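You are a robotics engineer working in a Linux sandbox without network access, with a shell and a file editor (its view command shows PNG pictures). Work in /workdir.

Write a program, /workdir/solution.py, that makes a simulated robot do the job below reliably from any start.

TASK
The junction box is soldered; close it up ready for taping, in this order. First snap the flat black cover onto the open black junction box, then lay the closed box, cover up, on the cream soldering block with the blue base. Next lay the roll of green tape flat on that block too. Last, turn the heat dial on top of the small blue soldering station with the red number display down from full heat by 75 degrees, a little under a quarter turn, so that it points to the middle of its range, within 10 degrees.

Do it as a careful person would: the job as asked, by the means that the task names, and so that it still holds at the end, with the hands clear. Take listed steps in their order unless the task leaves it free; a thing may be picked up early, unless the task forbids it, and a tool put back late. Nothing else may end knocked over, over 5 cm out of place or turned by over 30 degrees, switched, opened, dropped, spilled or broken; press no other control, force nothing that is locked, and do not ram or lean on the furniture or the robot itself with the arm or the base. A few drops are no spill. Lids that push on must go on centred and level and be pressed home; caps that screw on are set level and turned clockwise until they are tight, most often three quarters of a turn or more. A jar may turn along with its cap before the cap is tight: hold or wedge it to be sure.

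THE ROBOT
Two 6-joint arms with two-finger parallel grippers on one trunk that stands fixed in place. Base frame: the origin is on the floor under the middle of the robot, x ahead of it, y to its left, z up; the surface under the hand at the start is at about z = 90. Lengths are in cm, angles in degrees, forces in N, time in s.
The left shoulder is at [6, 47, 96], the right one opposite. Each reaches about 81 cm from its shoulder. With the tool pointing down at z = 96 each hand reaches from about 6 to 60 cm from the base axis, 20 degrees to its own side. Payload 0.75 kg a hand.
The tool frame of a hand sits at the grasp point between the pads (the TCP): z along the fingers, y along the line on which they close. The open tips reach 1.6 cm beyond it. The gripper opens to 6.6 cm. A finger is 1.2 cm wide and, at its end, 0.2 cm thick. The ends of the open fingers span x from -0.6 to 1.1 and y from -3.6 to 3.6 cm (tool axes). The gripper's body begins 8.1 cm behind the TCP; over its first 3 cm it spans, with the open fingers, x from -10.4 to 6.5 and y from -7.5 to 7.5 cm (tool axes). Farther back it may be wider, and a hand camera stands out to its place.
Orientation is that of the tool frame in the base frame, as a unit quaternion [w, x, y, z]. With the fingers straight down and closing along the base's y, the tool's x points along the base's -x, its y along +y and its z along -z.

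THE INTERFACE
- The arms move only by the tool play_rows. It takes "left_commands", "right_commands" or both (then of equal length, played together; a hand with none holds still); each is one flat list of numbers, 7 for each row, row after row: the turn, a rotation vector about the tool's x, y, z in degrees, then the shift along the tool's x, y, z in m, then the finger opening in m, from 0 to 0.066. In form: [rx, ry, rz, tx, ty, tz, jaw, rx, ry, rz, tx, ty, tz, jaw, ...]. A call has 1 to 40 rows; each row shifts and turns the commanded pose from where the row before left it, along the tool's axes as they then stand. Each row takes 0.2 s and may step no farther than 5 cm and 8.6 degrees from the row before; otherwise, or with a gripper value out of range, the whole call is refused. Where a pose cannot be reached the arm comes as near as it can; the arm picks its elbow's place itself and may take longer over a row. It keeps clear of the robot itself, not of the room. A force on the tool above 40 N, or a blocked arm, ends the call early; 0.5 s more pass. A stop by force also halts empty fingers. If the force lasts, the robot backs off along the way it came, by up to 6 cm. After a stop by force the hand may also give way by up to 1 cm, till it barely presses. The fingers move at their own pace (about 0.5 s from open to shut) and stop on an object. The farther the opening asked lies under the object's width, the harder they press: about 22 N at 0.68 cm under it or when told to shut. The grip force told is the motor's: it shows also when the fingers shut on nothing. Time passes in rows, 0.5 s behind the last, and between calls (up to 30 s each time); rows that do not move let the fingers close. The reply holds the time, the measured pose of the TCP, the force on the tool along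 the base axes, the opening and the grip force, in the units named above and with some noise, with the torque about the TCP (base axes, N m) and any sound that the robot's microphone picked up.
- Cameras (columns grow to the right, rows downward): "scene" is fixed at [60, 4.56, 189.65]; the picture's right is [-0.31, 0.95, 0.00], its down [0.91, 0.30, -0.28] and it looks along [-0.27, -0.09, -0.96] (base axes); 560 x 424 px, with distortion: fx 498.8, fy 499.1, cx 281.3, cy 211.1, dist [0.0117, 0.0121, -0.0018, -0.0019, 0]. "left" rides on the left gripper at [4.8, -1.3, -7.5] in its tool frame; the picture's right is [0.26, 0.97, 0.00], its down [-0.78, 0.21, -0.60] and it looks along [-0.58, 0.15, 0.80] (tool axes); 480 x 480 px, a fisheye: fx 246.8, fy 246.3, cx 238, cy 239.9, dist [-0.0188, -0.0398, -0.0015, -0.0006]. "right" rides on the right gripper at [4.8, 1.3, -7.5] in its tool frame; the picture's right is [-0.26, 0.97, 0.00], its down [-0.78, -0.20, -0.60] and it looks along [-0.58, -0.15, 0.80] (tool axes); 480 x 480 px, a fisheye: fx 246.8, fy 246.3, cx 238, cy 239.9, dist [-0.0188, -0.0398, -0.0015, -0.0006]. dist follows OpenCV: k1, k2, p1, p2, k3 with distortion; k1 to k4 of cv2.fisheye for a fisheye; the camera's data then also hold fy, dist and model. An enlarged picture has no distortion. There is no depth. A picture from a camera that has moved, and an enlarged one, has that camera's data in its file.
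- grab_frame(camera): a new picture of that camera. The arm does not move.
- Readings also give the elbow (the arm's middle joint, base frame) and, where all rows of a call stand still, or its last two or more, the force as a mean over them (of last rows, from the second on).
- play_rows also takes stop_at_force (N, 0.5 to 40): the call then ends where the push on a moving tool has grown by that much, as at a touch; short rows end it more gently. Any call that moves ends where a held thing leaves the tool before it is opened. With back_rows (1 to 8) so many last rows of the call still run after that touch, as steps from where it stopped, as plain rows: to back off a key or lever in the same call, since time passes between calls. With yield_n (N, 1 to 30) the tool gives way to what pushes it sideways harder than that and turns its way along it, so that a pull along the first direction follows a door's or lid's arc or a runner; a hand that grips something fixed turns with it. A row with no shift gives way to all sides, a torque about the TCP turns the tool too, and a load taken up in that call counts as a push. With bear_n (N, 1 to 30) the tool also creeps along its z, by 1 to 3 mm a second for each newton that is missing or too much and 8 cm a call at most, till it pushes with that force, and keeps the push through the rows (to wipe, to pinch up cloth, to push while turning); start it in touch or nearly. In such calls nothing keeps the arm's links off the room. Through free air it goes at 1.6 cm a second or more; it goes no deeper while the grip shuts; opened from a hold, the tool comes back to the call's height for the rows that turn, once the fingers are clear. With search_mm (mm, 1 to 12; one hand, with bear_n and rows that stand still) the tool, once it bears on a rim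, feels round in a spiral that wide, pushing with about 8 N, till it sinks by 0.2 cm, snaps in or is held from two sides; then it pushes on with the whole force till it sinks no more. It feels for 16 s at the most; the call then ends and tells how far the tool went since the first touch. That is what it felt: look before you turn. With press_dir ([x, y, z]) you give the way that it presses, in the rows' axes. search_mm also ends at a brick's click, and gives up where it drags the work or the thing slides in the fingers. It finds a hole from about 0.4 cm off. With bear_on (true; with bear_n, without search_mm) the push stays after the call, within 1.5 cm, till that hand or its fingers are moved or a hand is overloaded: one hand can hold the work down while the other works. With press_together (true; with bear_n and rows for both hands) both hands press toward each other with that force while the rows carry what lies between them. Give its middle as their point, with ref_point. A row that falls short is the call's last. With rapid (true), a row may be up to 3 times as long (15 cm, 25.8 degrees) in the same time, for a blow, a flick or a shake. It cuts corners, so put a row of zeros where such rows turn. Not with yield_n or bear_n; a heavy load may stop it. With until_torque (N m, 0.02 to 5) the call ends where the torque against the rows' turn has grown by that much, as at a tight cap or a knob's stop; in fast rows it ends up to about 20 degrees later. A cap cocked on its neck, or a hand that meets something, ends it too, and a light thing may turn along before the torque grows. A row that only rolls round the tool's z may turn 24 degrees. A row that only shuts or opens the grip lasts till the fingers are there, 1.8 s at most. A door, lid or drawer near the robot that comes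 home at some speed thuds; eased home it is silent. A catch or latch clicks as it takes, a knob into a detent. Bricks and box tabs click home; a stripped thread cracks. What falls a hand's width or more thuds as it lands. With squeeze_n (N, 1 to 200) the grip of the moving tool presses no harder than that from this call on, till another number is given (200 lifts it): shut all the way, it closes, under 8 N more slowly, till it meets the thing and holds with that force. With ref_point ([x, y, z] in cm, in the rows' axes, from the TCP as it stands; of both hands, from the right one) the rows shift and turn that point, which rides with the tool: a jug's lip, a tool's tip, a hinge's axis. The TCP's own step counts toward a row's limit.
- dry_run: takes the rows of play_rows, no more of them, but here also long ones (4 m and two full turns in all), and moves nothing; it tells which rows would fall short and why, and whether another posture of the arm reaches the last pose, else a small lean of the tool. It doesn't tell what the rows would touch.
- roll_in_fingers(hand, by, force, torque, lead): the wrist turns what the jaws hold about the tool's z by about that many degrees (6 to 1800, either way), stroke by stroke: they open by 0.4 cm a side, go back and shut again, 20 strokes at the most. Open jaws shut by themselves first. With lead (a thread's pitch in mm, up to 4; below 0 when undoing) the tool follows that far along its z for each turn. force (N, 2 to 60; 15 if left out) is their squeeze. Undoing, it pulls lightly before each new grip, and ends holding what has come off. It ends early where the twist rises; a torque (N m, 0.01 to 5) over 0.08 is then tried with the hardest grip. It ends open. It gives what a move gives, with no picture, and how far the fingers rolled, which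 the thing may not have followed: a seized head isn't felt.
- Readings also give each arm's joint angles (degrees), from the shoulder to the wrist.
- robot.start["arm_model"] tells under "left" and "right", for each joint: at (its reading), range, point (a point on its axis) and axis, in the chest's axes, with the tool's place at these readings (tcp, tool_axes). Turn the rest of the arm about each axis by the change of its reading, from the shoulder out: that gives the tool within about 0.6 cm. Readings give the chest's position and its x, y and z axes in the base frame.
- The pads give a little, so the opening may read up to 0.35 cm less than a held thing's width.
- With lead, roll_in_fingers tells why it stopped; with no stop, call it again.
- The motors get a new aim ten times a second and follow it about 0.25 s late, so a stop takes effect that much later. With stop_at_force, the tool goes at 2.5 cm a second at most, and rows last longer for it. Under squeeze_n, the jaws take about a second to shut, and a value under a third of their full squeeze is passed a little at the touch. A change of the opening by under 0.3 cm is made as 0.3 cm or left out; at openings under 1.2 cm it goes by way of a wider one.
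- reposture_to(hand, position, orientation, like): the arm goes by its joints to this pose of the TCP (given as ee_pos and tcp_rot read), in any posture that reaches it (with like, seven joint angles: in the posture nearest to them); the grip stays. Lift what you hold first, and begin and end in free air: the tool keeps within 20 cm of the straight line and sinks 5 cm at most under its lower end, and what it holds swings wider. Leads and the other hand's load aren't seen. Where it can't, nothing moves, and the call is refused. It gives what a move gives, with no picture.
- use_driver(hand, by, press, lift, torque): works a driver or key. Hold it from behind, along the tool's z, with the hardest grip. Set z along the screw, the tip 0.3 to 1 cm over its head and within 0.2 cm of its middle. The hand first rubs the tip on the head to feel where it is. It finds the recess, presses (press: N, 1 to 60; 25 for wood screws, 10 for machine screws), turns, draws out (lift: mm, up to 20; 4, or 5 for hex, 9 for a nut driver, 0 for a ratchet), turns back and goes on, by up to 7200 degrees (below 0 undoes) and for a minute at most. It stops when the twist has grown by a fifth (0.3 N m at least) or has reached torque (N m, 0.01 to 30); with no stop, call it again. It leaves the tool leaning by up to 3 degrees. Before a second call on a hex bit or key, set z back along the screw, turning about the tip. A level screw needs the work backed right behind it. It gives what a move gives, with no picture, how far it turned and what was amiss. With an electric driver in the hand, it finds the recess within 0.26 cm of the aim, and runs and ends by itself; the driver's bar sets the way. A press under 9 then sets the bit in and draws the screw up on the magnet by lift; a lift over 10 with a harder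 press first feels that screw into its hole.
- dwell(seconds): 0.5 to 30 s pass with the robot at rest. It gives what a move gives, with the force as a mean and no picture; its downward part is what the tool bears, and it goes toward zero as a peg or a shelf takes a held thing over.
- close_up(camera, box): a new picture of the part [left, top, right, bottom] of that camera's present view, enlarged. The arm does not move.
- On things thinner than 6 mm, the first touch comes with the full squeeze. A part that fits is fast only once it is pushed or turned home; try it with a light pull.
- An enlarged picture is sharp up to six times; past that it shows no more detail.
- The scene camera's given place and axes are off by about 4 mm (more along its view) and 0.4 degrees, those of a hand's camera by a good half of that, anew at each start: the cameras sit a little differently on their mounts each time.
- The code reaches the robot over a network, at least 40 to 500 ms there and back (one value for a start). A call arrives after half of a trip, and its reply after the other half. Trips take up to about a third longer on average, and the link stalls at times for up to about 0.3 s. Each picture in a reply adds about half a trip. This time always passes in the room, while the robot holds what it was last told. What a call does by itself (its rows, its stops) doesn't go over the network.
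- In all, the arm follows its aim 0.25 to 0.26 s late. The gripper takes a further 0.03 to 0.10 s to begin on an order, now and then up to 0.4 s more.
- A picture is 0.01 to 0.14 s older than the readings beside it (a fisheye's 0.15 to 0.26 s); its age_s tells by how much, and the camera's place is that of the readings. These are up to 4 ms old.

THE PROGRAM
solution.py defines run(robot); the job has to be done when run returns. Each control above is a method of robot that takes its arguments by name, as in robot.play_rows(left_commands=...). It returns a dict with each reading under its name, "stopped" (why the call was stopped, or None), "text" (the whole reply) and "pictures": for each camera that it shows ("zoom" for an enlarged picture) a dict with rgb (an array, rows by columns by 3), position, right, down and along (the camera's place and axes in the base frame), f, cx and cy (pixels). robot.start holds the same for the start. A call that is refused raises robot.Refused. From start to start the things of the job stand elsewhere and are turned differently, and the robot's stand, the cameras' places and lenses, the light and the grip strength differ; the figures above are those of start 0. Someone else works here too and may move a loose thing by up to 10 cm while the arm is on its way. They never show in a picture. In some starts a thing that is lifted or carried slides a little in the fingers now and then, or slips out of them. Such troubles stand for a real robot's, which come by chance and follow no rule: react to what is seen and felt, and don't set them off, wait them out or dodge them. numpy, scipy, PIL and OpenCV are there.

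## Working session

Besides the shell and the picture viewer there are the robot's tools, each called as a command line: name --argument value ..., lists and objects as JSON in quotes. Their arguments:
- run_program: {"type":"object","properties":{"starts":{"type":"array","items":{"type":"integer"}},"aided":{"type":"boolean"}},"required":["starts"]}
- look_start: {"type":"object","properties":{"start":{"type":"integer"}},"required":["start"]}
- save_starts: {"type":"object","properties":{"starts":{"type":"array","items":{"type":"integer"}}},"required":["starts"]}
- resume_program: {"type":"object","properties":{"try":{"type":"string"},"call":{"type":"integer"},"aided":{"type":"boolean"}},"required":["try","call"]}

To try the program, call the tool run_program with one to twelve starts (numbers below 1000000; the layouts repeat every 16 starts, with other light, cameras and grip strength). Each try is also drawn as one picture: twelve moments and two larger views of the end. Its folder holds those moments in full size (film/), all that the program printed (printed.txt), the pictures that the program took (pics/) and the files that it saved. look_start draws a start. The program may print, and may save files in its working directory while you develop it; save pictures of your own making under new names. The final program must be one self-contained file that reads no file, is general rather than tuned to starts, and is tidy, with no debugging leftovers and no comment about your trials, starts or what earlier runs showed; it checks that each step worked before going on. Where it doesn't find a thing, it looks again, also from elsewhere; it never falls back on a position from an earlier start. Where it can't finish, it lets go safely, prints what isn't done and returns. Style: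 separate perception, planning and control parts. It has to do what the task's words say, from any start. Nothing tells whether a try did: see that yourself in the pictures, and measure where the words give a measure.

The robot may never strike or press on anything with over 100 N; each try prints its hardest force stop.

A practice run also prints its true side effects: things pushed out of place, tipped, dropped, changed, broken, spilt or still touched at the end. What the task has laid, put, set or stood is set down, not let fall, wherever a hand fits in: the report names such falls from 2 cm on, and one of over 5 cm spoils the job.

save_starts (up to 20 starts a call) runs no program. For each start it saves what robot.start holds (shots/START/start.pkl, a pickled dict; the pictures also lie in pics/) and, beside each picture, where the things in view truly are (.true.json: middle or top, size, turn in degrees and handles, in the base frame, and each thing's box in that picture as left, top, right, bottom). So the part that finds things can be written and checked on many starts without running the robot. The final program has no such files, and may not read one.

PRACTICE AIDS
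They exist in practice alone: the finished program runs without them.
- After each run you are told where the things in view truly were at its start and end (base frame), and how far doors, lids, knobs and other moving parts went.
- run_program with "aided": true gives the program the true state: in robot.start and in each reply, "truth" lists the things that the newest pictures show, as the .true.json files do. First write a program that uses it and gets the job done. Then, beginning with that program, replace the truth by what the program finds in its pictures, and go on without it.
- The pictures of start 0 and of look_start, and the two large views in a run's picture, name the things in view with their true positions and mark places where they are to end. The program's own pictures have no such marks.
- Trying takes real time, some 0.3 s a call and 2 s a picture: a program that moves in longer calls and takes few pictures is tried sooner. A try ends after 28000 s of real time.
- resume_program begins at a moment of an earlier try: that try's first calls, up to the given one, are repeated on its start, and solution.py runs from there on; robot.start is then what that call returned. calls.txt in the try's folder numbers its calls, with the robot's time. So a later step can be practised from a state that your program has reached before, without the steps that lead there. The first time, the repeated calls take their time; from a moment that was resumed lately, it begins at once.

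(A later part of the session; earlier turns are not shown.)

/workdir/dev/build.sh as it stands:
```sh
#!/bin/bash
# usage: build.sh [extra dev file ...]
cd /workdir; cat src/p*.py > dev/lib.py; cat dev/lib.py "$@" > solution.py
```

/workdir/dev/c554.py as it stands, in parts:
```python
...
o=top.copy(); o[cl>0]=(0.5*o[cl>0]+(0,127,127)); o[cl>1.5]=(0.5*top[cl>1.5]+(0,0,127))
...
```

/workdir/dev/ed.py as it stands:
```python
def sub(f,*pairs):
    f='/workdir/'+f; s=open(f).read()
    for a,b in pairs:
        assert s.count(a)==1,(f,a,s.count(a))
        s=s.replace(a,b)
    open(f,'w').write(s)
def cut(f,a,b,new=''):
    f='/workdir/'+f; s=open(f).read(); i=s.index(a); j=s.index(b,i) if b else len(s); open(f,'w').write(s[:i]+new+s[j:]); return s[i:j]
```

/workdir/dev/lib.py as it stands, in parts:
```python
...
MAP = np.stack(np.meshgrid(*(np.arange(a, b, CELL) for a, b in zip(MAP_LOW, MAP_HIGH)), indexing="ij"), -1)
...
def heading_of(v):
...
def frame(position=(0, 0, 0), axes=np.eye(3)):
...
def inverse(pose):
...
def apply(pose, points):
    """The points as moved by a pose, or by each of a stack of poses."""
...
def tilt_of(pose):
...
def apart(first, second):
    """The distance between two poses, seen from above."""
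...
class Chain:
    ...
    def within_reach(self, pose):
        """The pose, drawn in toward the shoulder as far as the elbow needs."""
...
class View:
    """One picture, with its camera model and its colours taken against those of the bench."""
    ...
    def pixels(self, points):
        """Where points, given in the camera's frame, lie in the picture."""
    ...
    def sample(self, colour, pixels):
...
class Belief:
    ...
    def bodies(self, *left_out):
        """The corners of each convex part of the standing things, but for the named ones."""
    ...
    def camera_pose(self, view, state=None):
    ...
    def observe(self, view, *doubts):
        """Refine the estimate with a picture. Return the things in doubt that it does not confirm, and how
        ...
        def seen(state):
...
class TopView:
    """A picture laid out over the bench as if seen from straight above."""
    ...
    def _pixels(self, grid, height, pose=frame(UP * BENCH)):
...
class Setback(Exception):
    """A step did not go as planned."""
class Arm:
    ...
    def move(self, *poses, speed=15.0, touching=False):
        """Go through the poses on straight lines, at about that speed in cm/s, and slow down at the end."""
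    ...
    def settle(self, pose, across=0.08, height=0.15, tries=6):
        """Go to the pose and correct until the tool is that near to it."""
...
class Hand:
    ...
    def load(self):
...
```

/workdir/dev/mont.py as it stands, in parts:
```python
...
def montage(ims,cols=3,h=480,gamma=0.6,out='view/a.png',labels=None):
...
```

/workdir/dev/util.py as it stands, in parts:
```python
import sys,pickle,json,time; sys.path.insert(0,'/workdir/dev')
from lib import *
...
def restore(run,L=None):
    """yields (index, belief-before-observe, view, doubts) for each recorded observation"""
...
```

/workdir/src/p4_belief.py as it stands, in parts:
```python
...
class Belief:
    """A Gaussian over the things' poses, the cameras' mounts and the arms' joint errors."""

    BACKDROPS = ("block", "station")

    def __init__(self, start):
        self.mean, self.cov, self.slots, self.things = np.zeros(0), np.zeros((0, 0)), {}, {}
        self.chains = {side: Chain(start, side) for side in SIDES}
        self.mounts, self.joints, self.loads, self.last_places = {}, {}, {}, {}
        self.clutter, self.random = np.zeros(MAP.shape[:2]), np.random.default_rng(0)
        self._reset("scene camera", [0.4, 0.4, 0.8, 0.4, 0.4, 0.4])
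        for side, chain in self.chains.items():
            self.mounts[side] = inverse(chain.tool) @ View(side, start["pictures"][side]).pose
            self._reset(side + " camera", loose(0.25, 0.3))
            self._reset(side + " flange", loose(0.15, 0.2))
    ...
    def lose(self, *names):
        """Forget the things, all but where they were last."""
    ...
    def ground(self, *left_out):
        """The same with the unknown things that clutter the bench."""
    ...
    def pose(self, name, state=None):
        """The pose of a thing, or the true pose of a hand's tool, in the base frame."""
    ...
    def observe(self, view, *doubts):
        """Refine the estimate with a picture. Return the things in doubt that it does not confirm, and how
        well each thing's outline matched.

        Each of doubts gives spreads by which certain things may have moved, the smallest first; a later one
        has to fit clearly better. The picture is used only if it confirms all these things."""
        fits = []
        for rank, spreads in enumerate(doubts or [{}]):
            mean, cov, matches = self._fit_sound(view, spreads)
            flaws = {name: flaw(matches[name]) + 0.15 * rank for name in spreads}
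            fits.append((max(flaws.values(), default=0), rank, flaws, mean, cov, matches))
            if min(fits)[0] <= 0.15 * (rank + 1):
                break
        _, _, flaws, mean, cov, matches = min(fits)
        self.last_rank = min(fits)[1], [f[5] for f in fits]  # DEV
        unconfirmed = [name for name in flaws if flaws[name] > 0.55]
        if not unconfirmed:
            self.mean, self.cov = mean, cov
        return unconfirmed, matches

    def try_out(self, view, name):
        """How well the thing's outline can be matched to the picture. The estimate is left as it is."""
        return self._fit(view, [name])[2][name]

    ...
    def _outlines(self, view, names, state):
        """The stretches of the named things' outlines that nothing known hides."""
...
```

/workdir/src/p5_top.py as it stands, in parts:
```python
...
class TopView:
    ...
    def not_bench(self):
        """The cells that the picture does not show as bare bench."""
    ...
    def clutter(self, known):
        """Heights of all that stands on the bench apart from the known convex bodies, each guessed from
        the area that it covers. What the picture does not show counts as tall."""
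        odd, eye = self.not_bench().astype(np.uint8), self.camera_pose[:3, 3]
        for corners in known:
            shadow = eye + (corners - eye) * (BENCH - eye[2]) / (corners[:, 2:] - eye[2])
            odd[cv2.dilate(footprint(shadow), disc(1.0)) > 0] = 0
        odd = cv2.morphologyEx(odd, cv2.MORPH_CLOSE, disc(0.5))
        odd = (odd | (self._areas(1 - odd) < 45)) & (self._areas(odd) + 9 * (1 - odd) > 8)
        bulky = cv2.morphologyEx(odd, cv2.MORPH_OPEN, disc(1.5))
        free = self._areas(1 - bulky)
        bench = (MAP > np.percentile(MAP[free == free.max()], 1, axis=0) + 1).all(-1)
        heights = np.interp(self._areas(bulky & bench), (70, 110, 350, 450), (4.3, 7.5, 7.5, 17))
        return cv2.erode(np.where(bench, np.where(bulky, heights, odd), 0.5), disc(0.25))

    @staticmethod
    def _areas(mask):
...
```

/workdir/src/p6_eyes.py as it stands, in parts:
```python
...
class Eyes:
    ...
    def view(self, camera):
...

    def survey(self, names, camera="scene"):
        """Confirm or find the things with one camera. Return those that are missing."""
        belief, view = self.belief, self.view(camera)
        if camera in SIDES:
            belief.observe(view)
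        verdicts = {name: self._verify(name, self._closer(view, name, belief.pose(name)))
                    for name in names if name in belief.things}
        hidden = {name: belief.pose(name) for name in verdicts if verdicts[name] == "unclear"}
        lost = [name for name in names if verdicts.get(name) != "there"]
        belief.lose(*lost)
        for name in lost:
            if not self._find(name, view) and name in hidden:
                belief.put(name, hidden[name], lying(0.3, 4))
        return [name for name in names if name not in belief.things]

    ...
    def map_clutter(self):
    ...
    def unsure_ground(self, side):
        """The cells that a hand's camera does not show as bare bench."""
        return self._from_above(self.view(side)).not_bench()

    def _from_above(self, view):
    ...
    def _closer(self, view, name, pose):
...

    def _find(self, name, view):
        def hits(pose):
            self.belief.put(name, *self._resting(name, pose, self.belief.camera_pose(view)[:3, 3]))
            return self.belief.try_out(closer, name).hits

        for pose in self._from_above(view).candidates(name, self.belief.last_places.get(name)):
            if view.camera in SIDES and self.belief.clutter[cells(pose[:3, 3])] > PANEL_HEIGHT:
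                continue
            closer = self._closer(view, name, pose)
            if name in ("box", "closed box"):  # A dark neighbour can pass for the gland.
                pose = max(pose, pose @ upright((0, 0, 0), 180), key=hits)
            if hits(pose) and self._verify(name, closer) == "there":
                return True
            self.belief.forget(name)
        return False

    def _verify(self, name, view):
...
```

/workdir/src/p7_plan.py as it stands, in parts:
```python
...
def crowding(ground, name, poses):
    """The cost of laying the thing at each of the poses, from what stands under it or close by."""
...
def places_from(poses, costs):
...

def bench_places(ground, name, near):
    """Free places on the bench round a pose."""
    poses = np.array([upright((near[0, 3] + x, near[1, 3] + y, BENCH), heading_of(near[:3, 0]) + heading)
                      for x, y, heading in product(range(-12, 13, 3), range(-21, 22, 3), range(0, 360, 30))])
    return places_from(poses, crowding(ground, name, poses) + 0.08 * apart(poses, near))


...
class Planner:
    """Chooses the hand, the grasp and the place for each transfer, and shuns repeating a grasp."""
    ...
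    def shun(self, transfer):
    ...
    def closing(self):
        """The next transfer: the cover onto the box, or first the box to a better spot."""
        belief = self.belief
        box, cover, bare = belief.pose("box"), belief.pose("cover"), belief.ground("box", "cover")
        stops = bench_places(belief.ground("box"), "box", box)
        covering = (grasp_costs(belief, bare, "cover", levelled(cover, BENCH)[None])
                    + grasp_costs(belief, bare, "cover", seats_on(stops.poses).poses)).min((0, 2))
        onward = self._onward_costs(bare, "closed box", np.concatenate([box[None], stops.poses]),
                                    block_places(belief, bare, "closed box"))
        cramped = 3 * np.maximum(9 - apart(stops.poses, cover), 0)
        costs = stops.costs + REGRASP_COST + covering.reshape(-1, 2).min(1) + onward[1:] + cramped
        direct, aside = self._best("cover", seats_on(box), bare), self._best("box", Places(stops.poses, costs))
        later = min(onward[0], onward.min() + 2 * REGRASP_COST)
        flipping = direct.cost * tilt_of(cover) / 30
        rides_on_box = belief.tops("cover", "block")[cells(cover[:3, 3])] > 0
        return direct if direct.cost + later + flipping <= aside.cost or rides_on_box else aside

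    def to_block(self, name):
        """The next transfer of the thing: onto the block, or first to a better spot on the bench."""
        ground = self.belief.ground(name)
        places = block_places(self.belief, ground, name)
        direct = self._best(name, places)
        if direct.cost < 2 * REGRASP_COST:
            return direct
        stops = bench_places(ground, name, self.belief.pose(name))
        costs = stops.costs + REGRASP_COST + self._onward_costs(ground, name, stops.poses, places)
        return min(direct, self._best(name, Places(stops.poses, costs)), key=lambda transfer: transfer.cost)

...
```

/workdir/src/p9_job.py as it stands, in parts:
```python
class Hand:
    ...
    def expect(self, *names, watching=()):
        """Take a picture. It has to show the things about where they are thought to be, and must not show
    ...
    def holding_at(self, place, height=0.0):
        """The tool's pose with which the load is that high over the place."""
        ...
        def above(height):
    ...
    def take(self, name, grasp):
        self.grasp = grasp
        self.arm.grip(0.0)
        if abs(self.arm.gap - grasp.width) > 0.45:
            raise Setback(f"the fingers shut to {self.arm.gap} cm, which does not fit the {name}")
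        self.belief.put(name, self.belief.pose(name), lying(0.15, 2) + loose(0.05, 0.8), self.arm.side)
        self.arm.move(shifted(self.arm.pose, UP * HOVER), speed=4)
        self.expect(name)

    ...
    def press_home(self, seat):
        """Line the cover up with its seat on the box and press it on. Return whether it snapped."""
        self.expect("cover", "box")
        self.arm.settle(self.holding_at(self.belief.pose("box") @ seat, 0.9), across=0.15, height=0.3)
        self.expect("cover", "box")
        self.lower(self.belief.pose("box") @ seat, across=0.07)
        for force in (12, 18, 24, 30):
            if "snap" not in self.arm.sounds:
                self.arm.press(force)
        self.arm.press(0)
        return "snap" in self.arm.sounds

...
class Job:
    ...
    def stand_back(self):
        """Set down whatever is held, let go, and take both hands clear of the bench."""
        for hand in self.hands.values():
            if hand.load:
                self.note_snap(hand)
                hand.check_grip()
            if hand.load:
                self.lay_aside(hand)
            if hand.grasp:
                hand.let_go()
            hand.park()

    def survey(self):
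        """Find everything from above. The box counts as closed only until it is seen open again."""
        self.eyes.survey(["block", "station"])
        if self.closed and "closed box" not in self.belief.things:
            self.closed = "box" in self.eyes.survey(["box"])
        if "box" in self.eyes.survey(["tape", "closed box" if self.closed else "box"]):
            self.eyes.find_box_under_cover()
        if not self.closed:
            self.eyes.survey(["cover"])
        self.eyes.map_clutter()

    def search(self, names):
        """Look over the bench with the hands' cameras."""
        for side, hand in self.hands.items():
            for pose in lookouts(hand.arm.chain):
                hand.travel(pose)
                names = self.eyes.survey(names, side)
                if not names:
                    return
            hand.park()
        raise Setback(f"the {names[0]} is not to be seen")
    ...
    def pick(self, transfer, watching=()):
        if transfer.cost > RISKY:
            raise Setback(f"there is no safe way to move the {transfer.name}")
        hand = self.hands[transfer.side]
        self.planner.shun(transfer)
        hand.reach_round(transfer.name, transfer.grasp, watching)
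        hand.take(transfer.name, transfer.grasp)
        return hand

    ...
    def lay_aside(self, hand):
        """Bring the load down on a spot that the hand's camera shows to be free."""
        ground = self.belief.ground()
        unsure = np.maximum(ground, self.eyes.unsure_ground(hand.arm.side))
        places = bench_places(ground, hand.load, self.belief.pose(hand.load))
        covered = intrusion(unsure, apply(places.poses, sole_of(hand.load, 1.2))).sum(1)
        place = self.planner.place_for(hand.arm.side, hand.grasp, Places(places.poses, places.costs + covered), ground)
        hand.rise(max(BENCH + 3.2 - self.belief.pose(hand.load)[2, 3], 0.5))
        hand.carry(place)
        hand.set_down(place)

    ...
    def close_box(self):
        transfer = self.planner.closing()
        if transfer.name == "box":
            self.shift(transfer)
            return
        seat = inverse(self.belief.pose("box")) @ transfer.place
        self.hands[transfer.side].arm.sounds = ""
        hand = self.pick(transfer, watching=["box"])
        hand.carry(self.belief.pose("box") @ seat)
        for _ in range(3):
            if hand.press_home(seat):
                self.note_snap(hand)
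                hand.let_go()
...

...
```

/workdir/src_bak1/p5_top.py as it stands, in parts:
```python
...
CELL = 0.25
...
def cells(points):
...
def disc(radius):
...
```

```bash
cd /workdir && grep -B6 -A3 "pop" runs/026_start46/debug.txt | sed -e 's/  */ /g' | cut -c1-150; rm -rf src_bak5; cp -r src src_bak5; python3 - <<'EOF'
import sys; sys.path.insert(0,'/workdir/dev')
from ed import *
# D
sub('src/p4_belief.py',
 ('''    BACKDROPS = ("block", "station")
''','''    BACKDROPS = ("block", "station")
    # The station's glossy panel mirrors the room, so that more of its outline may be missed.
    FLAW_LIMIT, STATION_FLAW_LIMIT = 0.55, 0.8
'''),
 ('''        unconfirmed = [name for name in flaws if flaws[name] > 0.55]
''','''        unconfirmed = [name for name in flaws
                       if flaws[name] > (self.STATION_FLAW_LIMIT if name == "station" else self.FLAW_LIMIT)]
'''),
 ('''    def try_out(self, view, name):
''','''    def in_sight(self, view, name):
        """Whether enough of the thing's outline lies open to that view's camera, as it stands now."""
        return sum(len(o.points) for o in self._outlines(view, [name], self.mean)) >= 15

    def try_out(self, view, name):
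'''))
sub('src/p6_eyes.py',
 ('''    def survey(self, names, camera="scene"):
''','''    def in_sight(self, side, name):
        return self.belief.in_sight(View(side, self.robot.start["pictures"][side]), name)

    def confirms(self, name):
        return name in self.belief.things and self._verdict(name, self.scene) == "there"

    def survey(self, names, camera="scene"):
'''),
 ('''        verdicts = {name: self._verify(name, self._closer(view, name, belief.pose(name)))
                    for name in names if name in belief.things}
''','''        verdicts = {name: self._verdict(name, view) for name in names if name in belief.things}
'''),
 ('''    def _find(self, name, view):
''','''    def _verdict(self, name, view):
        return self._verify(name, self._closer(view, name, self.belief.pose(name)))

    def _find(self, name, view):
'''),
 ('''        """The cells that a hand's camera does not show as bare bench."""
        return self._from_above(self.view(side)).not_bench()
''','''        """The cells that neither a hand's camera nor the scene camera now shows as bare bench."""
        return np.all([self._from_above(self.view(camera)).not_bench() for camera in (side, "scene")], axis=0)
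'''))
sub('src/p5_top.py',
 ('''        the area that it covers. What the picture does not show counts as tall."""
''','''        the area that it covers. What the picture does not show counts as tall, and so does a lead near a
        tall thing, from which it may hang."""
'''),
 ('''        return cv2.erode(np.where(bench, np.where(bulky, heights, odd), 0.5), disc(0.25))
''','''        gaps, nearest = ndimage.distance_transform_edt(1 - (bulky & bench), CELL, return_indices=True)
        heights = np.maximum(heights[tuple(nearest)] * (1 - gaps / 15), 1)
        return cv2.erode(np.where(bench, odd * heights, 0.5), disc(0.25))
'''))
sub('src/p7_plan.py',
 ('''def bench_places(ground, name, near):
    """Free places on the bench round a pose."""
''','''def bench_places(belief, ground, name):
    """Free places on the bench round the thing. Those that lie beyond some clutter cost more."""
    near = belief.pose(name)
'''),
 ('''    return places_from(poses, crowding(ground, name, poses) + 0.08 * apart(poses, near))
''','''    beyond = (belief.clutter[cells(np.linspace(near[:3, 3], poses[:, :3, 3], 60))] > 0).any(0)
    return places_from(poses, crowding(ground, name, poses) + 0.08 * apart(poses, near) + 10 * (beyond ^ beyond.all()))
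'''),
 ('''bench_places(belief.ground("box"), "box", box)''','''bench_places(belief, belief.ground("box"), "box")'''),
 ('''bench_places(ground, name, self.belief.pose(name))''','''bench_places(self.belief, ground, name)'''))
sub('src/p9_job.py',
 ('''bench_places(ground, hand.load, self.belief.pose(hand.load))''','''bench_places(self.belief, ground, hand.load)'''),
 ('''on a spot that the hand's camera shows to be free''','''on a spot that is seen to be free'''),
 ('''        self.expect("cover", "box")
        self.arm.settle(self.holding_at(self.belief.pose("box") @ seat, 0.9), across=0.15, height=0.3)
        self.expect("cover", "box")
''','''        if not self.eyes.in_sight(self.arm.side, "box"):
            self.arm.move(self.arm.chain.within_reach(self.arm.pose @ frame((-2, 0, 0))), speed=6)
        self.expect("cover", "box")
        self.arm.settle(self.holding_at(self.belief.pose("box") @ seat, 0.9), across=0.15, height=0.3)
        self.expect(*(name for name in ("cover", "box") if self.eyes.in_sight(self.arm.side, name)))
'''),
 ('''        """Line the cover up with its seat on the box and press it on. Return whether it snapped."""
''','''        """Line the cover up with its seat on the box and press it on. Return whether it snapped.
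        Where the cover hides the box from the camera, the hand first goes a little past it."""
'''),
 ('''            raise Setback(f"the fingers shut to {self.arm.gap} cm, which does not fit the {name}")
''','''            raise Setback(f"the fingers shut to {self.arm.gap} cm, which does not fit the {name}")
        if "pop" in self.arm.sounds:
            raise Setback("the cover came off")
'''),
 ('''        """Find everything from above. The box counts as closed only until it is seen open again."""
        self.eyes.survey(["block", "station"])
        if self.closed and "closed box" not in self.belief.things:
            self.closed = "box" in self.eyes.survey(["box"])
''','''        """Find everything from above."""
        self.eyes.survey(["block", "station"])
        if self.closed:
            self.check_cover()
'''),
 ('''        self.eyes.map_clutter()

''','''        self.eyes.map_clutter()

    def check_cover(self):
        """The box counts as closed only until its cover is heard to pop off, or it is seen open."""
        popped = any("pop" in hand.arm.sounds for hand in self.hands.values())
        if popped or not (self.eyes.confirms("closed box") or "box" in self.eyes.survey(["box", "closed box"])):
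            self.belief.lose("closed box")
            self.belief.last_places |= dict.fromkeys(("box", "cover"), self.belief.last_places["closed box"])
            self.closed = False

'''),
 ('''        self.hands[transfer.side].arm.sounds = ""
''',''),
 ('''        hand = self.hands[transfer.side]
        self.planner.shun(transfer)
''','''        for hand in self.hands.values():
            hand.arm.sounds = ""
        hand = self.hands[transfer.side]
        self.planner.shun(transfer)
'''))
EOF
bash dev/build.sh dev/rec.py; python3 dev/c554.py
```

```text
145 verify closed box unclear 0.35 (48.75,-7.25,90.00 h0 t0)
145 PLAN closed box cost 4.0 left lean 18 x 1 open 5.2 to (53.69,10.77,92.00 h148 t0)
146 mv l [ 45.1 8.12 101.46] err [-0.07 0.07 0.12] bend [74. 44. -7.] F [0.5, -1.5, 6.7] 5.15
147 see left ['closed box'] leftF:40/0/8 block:11/3/0 station:33/13/7 closed box:20/24/29 chi 2 [0. 0. 0. 0. 0. 0.] 
147 see left ['closed box'] leftF:40/0/8 block:11/4/0 station:33/13/7 closed box:17/25/33 chi 4 [0. 0. 0. 0. 0. 0.] 
147 see left ['closed box'] leftF:40/0/8 block:14/5/0 station:34/13/7 closed box:27/2/22 chi 97 [ 0.17 0.14 0.07 -0.11 0. 0.03] 
148 !! pop None
148 mv l [40.4 11.66 93.12] err [0.91 0.35 2.34] bend [ 34. 122. -124.] F [-14.1, 11.0, 20.2] 5.04
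149 see left ['closed box'] leftF:44/0/0 tape:5/76/0 closed box:3/13/16 chi 7 [0. 0. 0. 0. 0. 0.] 
149 see left ['closed box'] leftF:44/0/0 tape:6/71/0 closed box:2/12/19 chi 5 [0. 0. 0. 0. 0. 0.] 
[7, 10, 13, 43, 46, 49, 69, 72]
```

```bash
cd /workdir && python3 - <<'EOF'
import sys; sys.path.insert(0,'/workdir/dev')
from ed import *
sub('src/p7_plan.py',('10 * (beyond ^ beyond.all())','10 * beyond'))
EOF
bash dev/build.sh dev/rec.py; cat src_bak5/p*.py > dev/lib_old.py
cat > dev/t8.py <<'EOF'
from util import *
import lib_old, glob
from multiprocessing import Pool
def job(run):
    L=load(run); plans=[int(l.split()[0]) for l in open(run+'/debug.txt') if ' PLAN ' in l and 'dial' not in l and 'aside' not in l]
    out=[]; im=None; seen={}
    for i,b,v,pic,d in restore(run,L):
        if i in plans: seen[i]=(b,v,d)
    for i,(b,v,d) in seen.items():
        b.observe(v(),d)
        p=[e[2]['pictures']['scene'] for e in L[:i+1] if 'scene' in e[2].get('pictures',{})][-1]; v=View('scene',p); row=[]
        for M in (lib_old,sys.modules['lib']):
            b.clutter=M.TopView(v,b.camera_pose(v)).clutter(b.bodies()); P=M.Planner(b)
            t=P.closing() if 'cover' in b.things else P.to_block('closed box' if b.pose('closed box')[2,3]<91 else 'tape')
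            row.append(f"{t.name} {t.cost:.1f} {t.side} lean {180 - tilt_of(t.grasp.pose):.0f} to {t.place[:2,3].round(0)} h{heading_of(t.place[:3,0]):.0f}")
        if row[0]!=row[1]: out.append(f'{run} {i}: '+'  ->  '.join(row))
        if im is None:
            cl=b.clutter; px=TopView(v,b.camera_pose(v))._pixels(MAP,0).astype(np.float32); top=cv2.remap(p['rgb'][:,:,::-1].copy(),px,None,cv2.INTER_LINEAR)
            col=cv2.applyColorMap(np.clip(cl*32,0,255).astype(np.uint8),cv2.COLORMAP_JET); im=np.where(cl[...,None]>0,top//2+col//2,top)
    return out,im
if __name__=='__main__':
    runs={int(r.split('start')[1])%16:r for r in sorted(glob.glob('runs/029_*')+glob.glob('runs/030_*')) if '.' not in r}
    res=Pool(2).map(job,[runs[k] for k in sorted(runs)],1)
    print('\n'.join(sum([r[0] for r in res],[]))); montage([r[1] for r in res],4,300,labels=sorted(runs))
EOF
time python3 dev/t8.py
```

```text
runs/029_start229 46: closed box 1.5 left lean 33 to [59. 11.] h-32  ->  closed box 2.2 left lean 33 to [59. 11.] h-32
runs/030_start233 41: closed box 1.2 left lean 26 to [54. 10.] h-47  ->  closed box 5.9 left lean 40 to [54. 10.] h-47
runs/030_start234 14: cover 0.4 right lean 10 to [34. -8.] h20  ->  cover 1.6 right lean 10 to [34. -8.] h20
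runs/030_start234 45: cover 3.4 right lean 40 to [35. -8.] h20  ->  box 19.0 right lean 0 to [35. -5.] h80
runs/030_start234 72: closed box 7.8 right lean 47 to [57.  3.] h28  ->  closed box 9.8 right lean 0 to [35. -5.] h80
real	1m54.049s
user	3m35.788s
sys	0m1.944s
```

View /workdir/view/a.png

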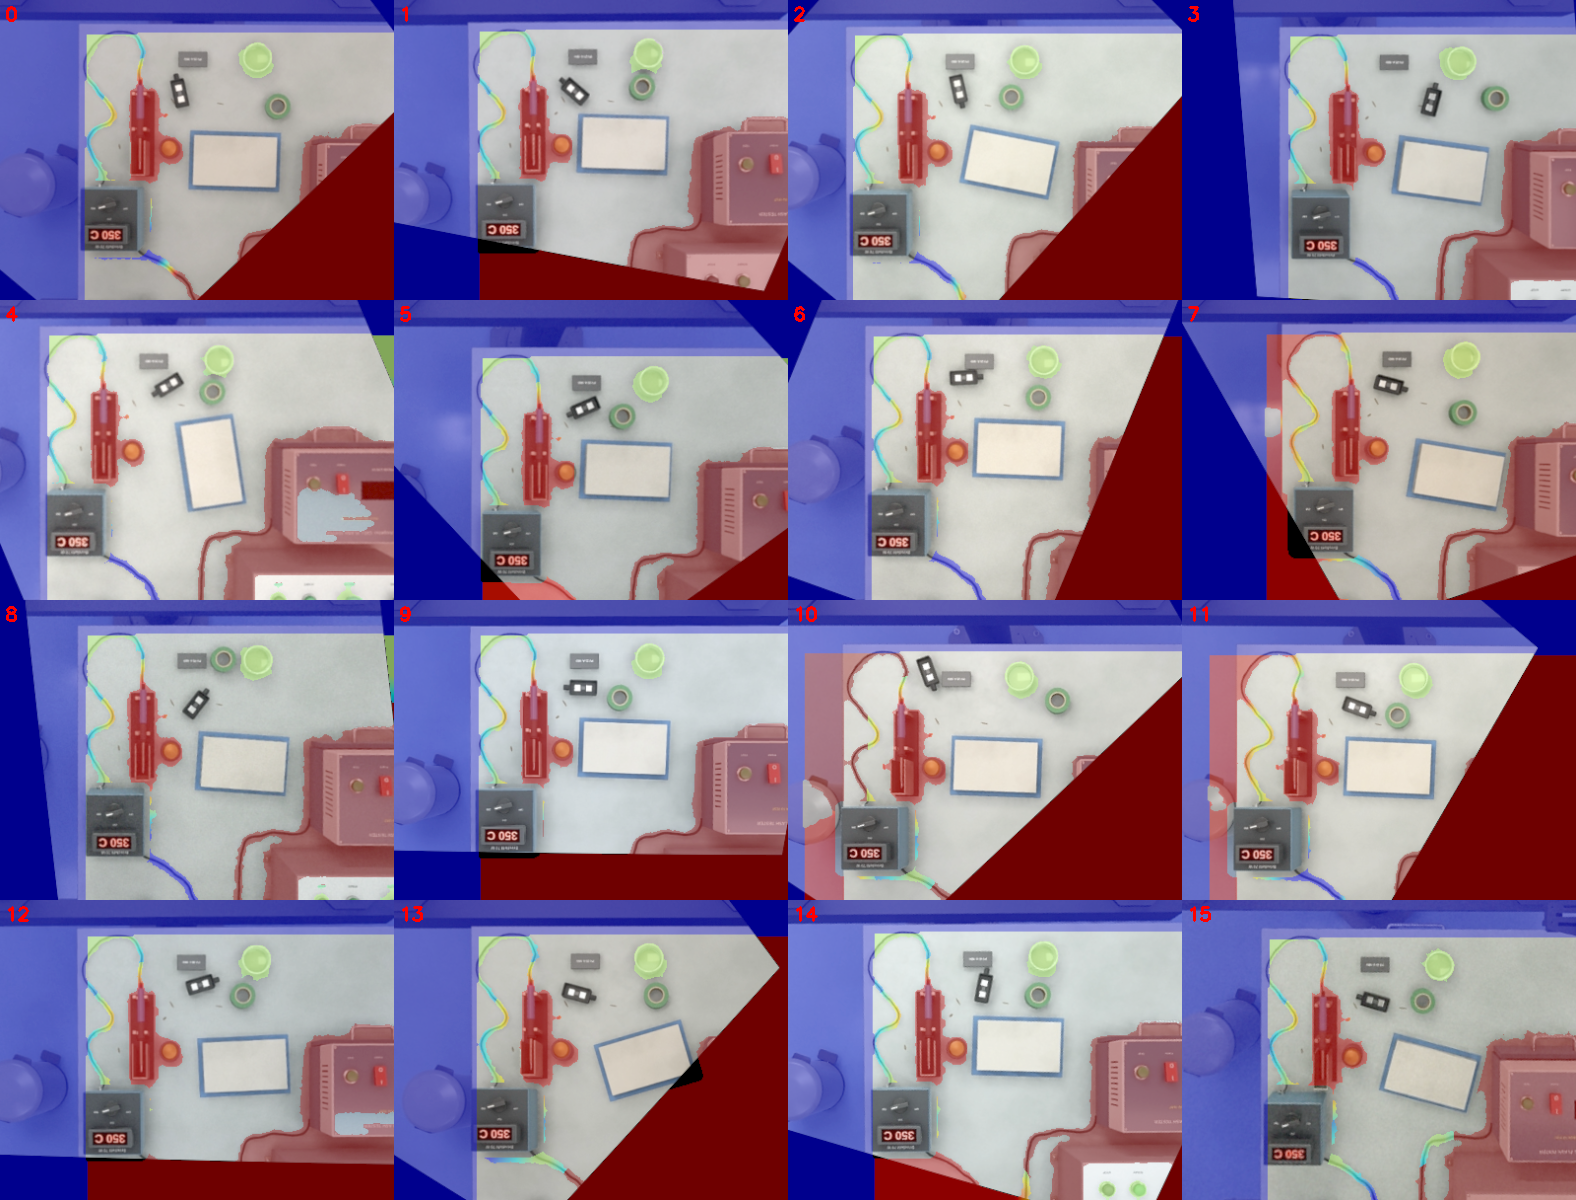

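```bash
cd /workdir && cat > dev/cord.py <<'EOF'
from util import *
run='runs/037_start554'; L=load(run)
for t in L[0][2]['truth']:
    if 'iron' in t['name'] or 'cord' in t['name'] or 'lead' in t['name']: print({k:t[k] for k in t if k in('name','centre','size','foot_top_z')})
B={}
for i,b,v,pic,d in restore(run,L):
    if i in (16,18,29): v=v(); b.observe(v,d); B[i]=(b,v,pic)
    if i>29: break
b=B[29][0]; p=L[13][2]['pictures']['scene']; v=View('scene',p); eye=b.camera_pose(v)[:3,3]; tv=TopView(v,b.camera_pose(v))
light=v.sample('light',tv._pixels(MAP,0)); pts=[]
for x in np.arange(33,43,2.):
    r=cells(np.array([x,-16.,0]))[0]; c0=cells(np.array([x,-17.,0]))[1]; c=c0+np.argmin(light[r,c0:c0+20]); pts.append([*MAP[r,c],90])
pts=np.array(pts); print(pts,eye); ims=[]
for i,(b,v,pic) in B.items():
    im=cv2.resize(pic['rgb'][:,:,::-1].copy(),None,fx=2,fy=2,interpolation=cv2.INTER_CUBIC)
    for h,col in zip((0,2,4,6,8),((255,0,0),(255,255,0),(0,255,0),(0,255,255),(0,0,255))):
        q=pts+(eye-pts)*h/(eye[2]-90); px=v.pixels(apply(inverse(b.camera_pose(v)),q))
        for u in px: cv2.circle(im,tuple(np.round(u*2).astype(int)),3,col,-1)
    ims.append(im)
montage(ims,3,620)
EOF
python3 dev/cord.py
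```

```text
{'name': 'soldering iron cord', 'centre': [45.1, -22.2, 90.8]}
{'name': 'soldering iron', 'centre': [53.8, -13.3, 95.0], 'size': [2.2, 21.5, 2.2], 'foot_top_z': [93.7, 96.3]}
{'name': 'soldering iron stand', 'centre': [55.8, -13.5, 93.6], 'size': [6.0, 21.5, 7.2], 'foot_top_z': [90.0, 97.2]}
[[ 33.   -14.25  90.  ]
 [ 35.   -13.5   90.  ]
 [ 37.   -13.5   90.  ]
 [ 39.   -13.5   90.  ]
 [ 41.   -13.75  90.  ]] [ 32.68  -6.16 193.77]
```

View /workdir/view/a.png

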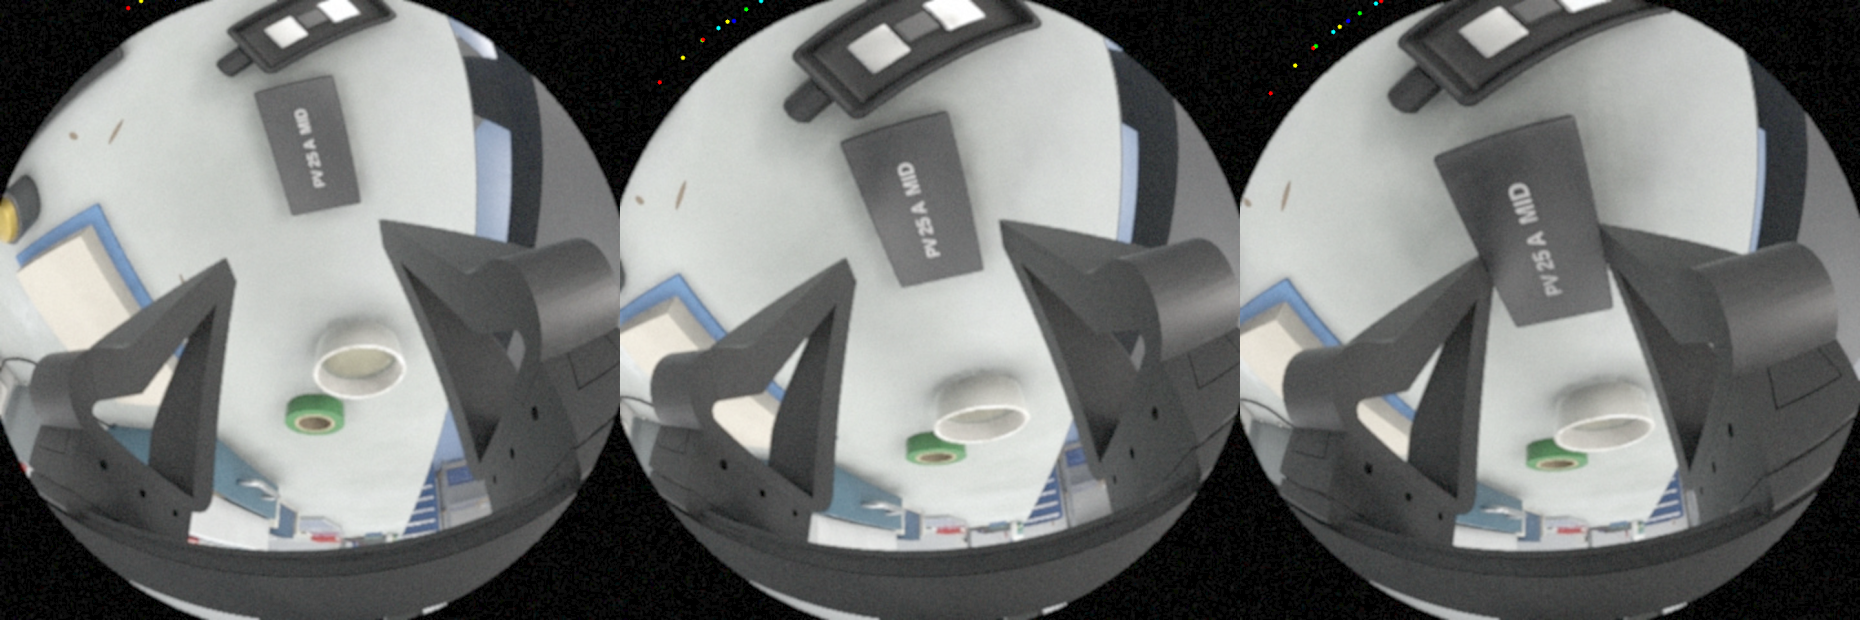

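```bash
cd /workdir && sed -i 's/(16,18,29)/(29,31)/; s/i>29/i>31/; s/montage(ims,3,620)/montage([ims[1][100:600,0:500]],1,600)/' dev/cord.py && python3 dev/cord.py >/dev/null
```

```text
(no output)
```

View /workdir/view/a.png

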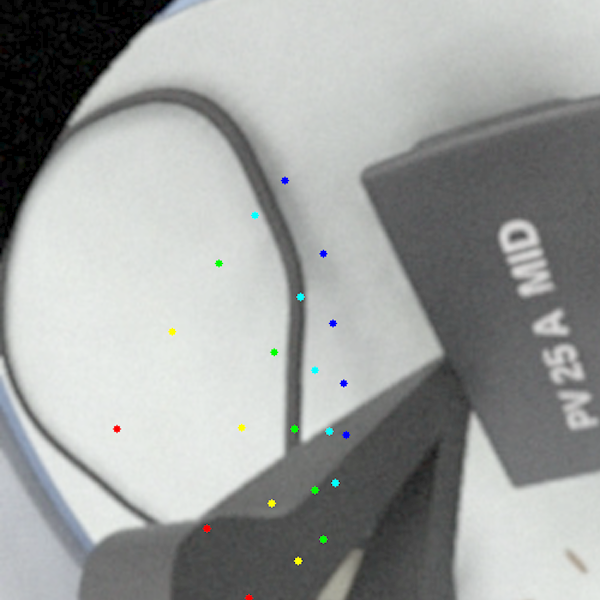

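```bash
cd /workdir && python3 - <<'EOF'
import sys; sys.path.insert(0,'/workdir/dev')
from ed import *
sub('src/p5_top.py',
('''        gaps, nearest = ndimage.distance_transform_edt(1 - (bulky & bench), CELL, return_indices=True)
        heights = np.maximum(heights[tuple(nearest)] * (1 - gaps / 15), 1)
        return cv2.erode(np.where(bench, odd * heights, 0.5), disc(0.25))
''','''        gaps = ndimage.distance_transform_edt((bulky == 0) | (self._areas(bulky) > 450), CELL)
        leads = odd * np.interp(gaps, (2, 10.5), (6, 1))
        return cv2.erode(np.where(bench, np.where(bulky, heights, leads), 0.5), disc(0.25))
'''),
('''What the picture does not show counts as tall, and so does a lead near a
        tall thing, from which it may hang."""''','''What the picture does not show counts as tall. So does a lead near a
        tool, from which it may hang in the air."""'''))
EOF
bash dev/build.sh dev/rec.py; python3 dev/t8.py
```

```text
runs/029_start229 46: closed box 1.5 left lean 33 to [59. 11.] h-32  ->  closed box 1.6 left lean 40 to [59. 10.] h-47
runs/030_start233 41: closed box 1.2 left lean 26 to [54. 10.] h-47  ->  closed box 2.6 left lean 26 to [54. 10.] h-47
runs/030_start234 45: cover 3.4 right lean 40 to [35. -8.] h20  ->  cover 5.7 right lean 10 to [35. -8.] h20
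```

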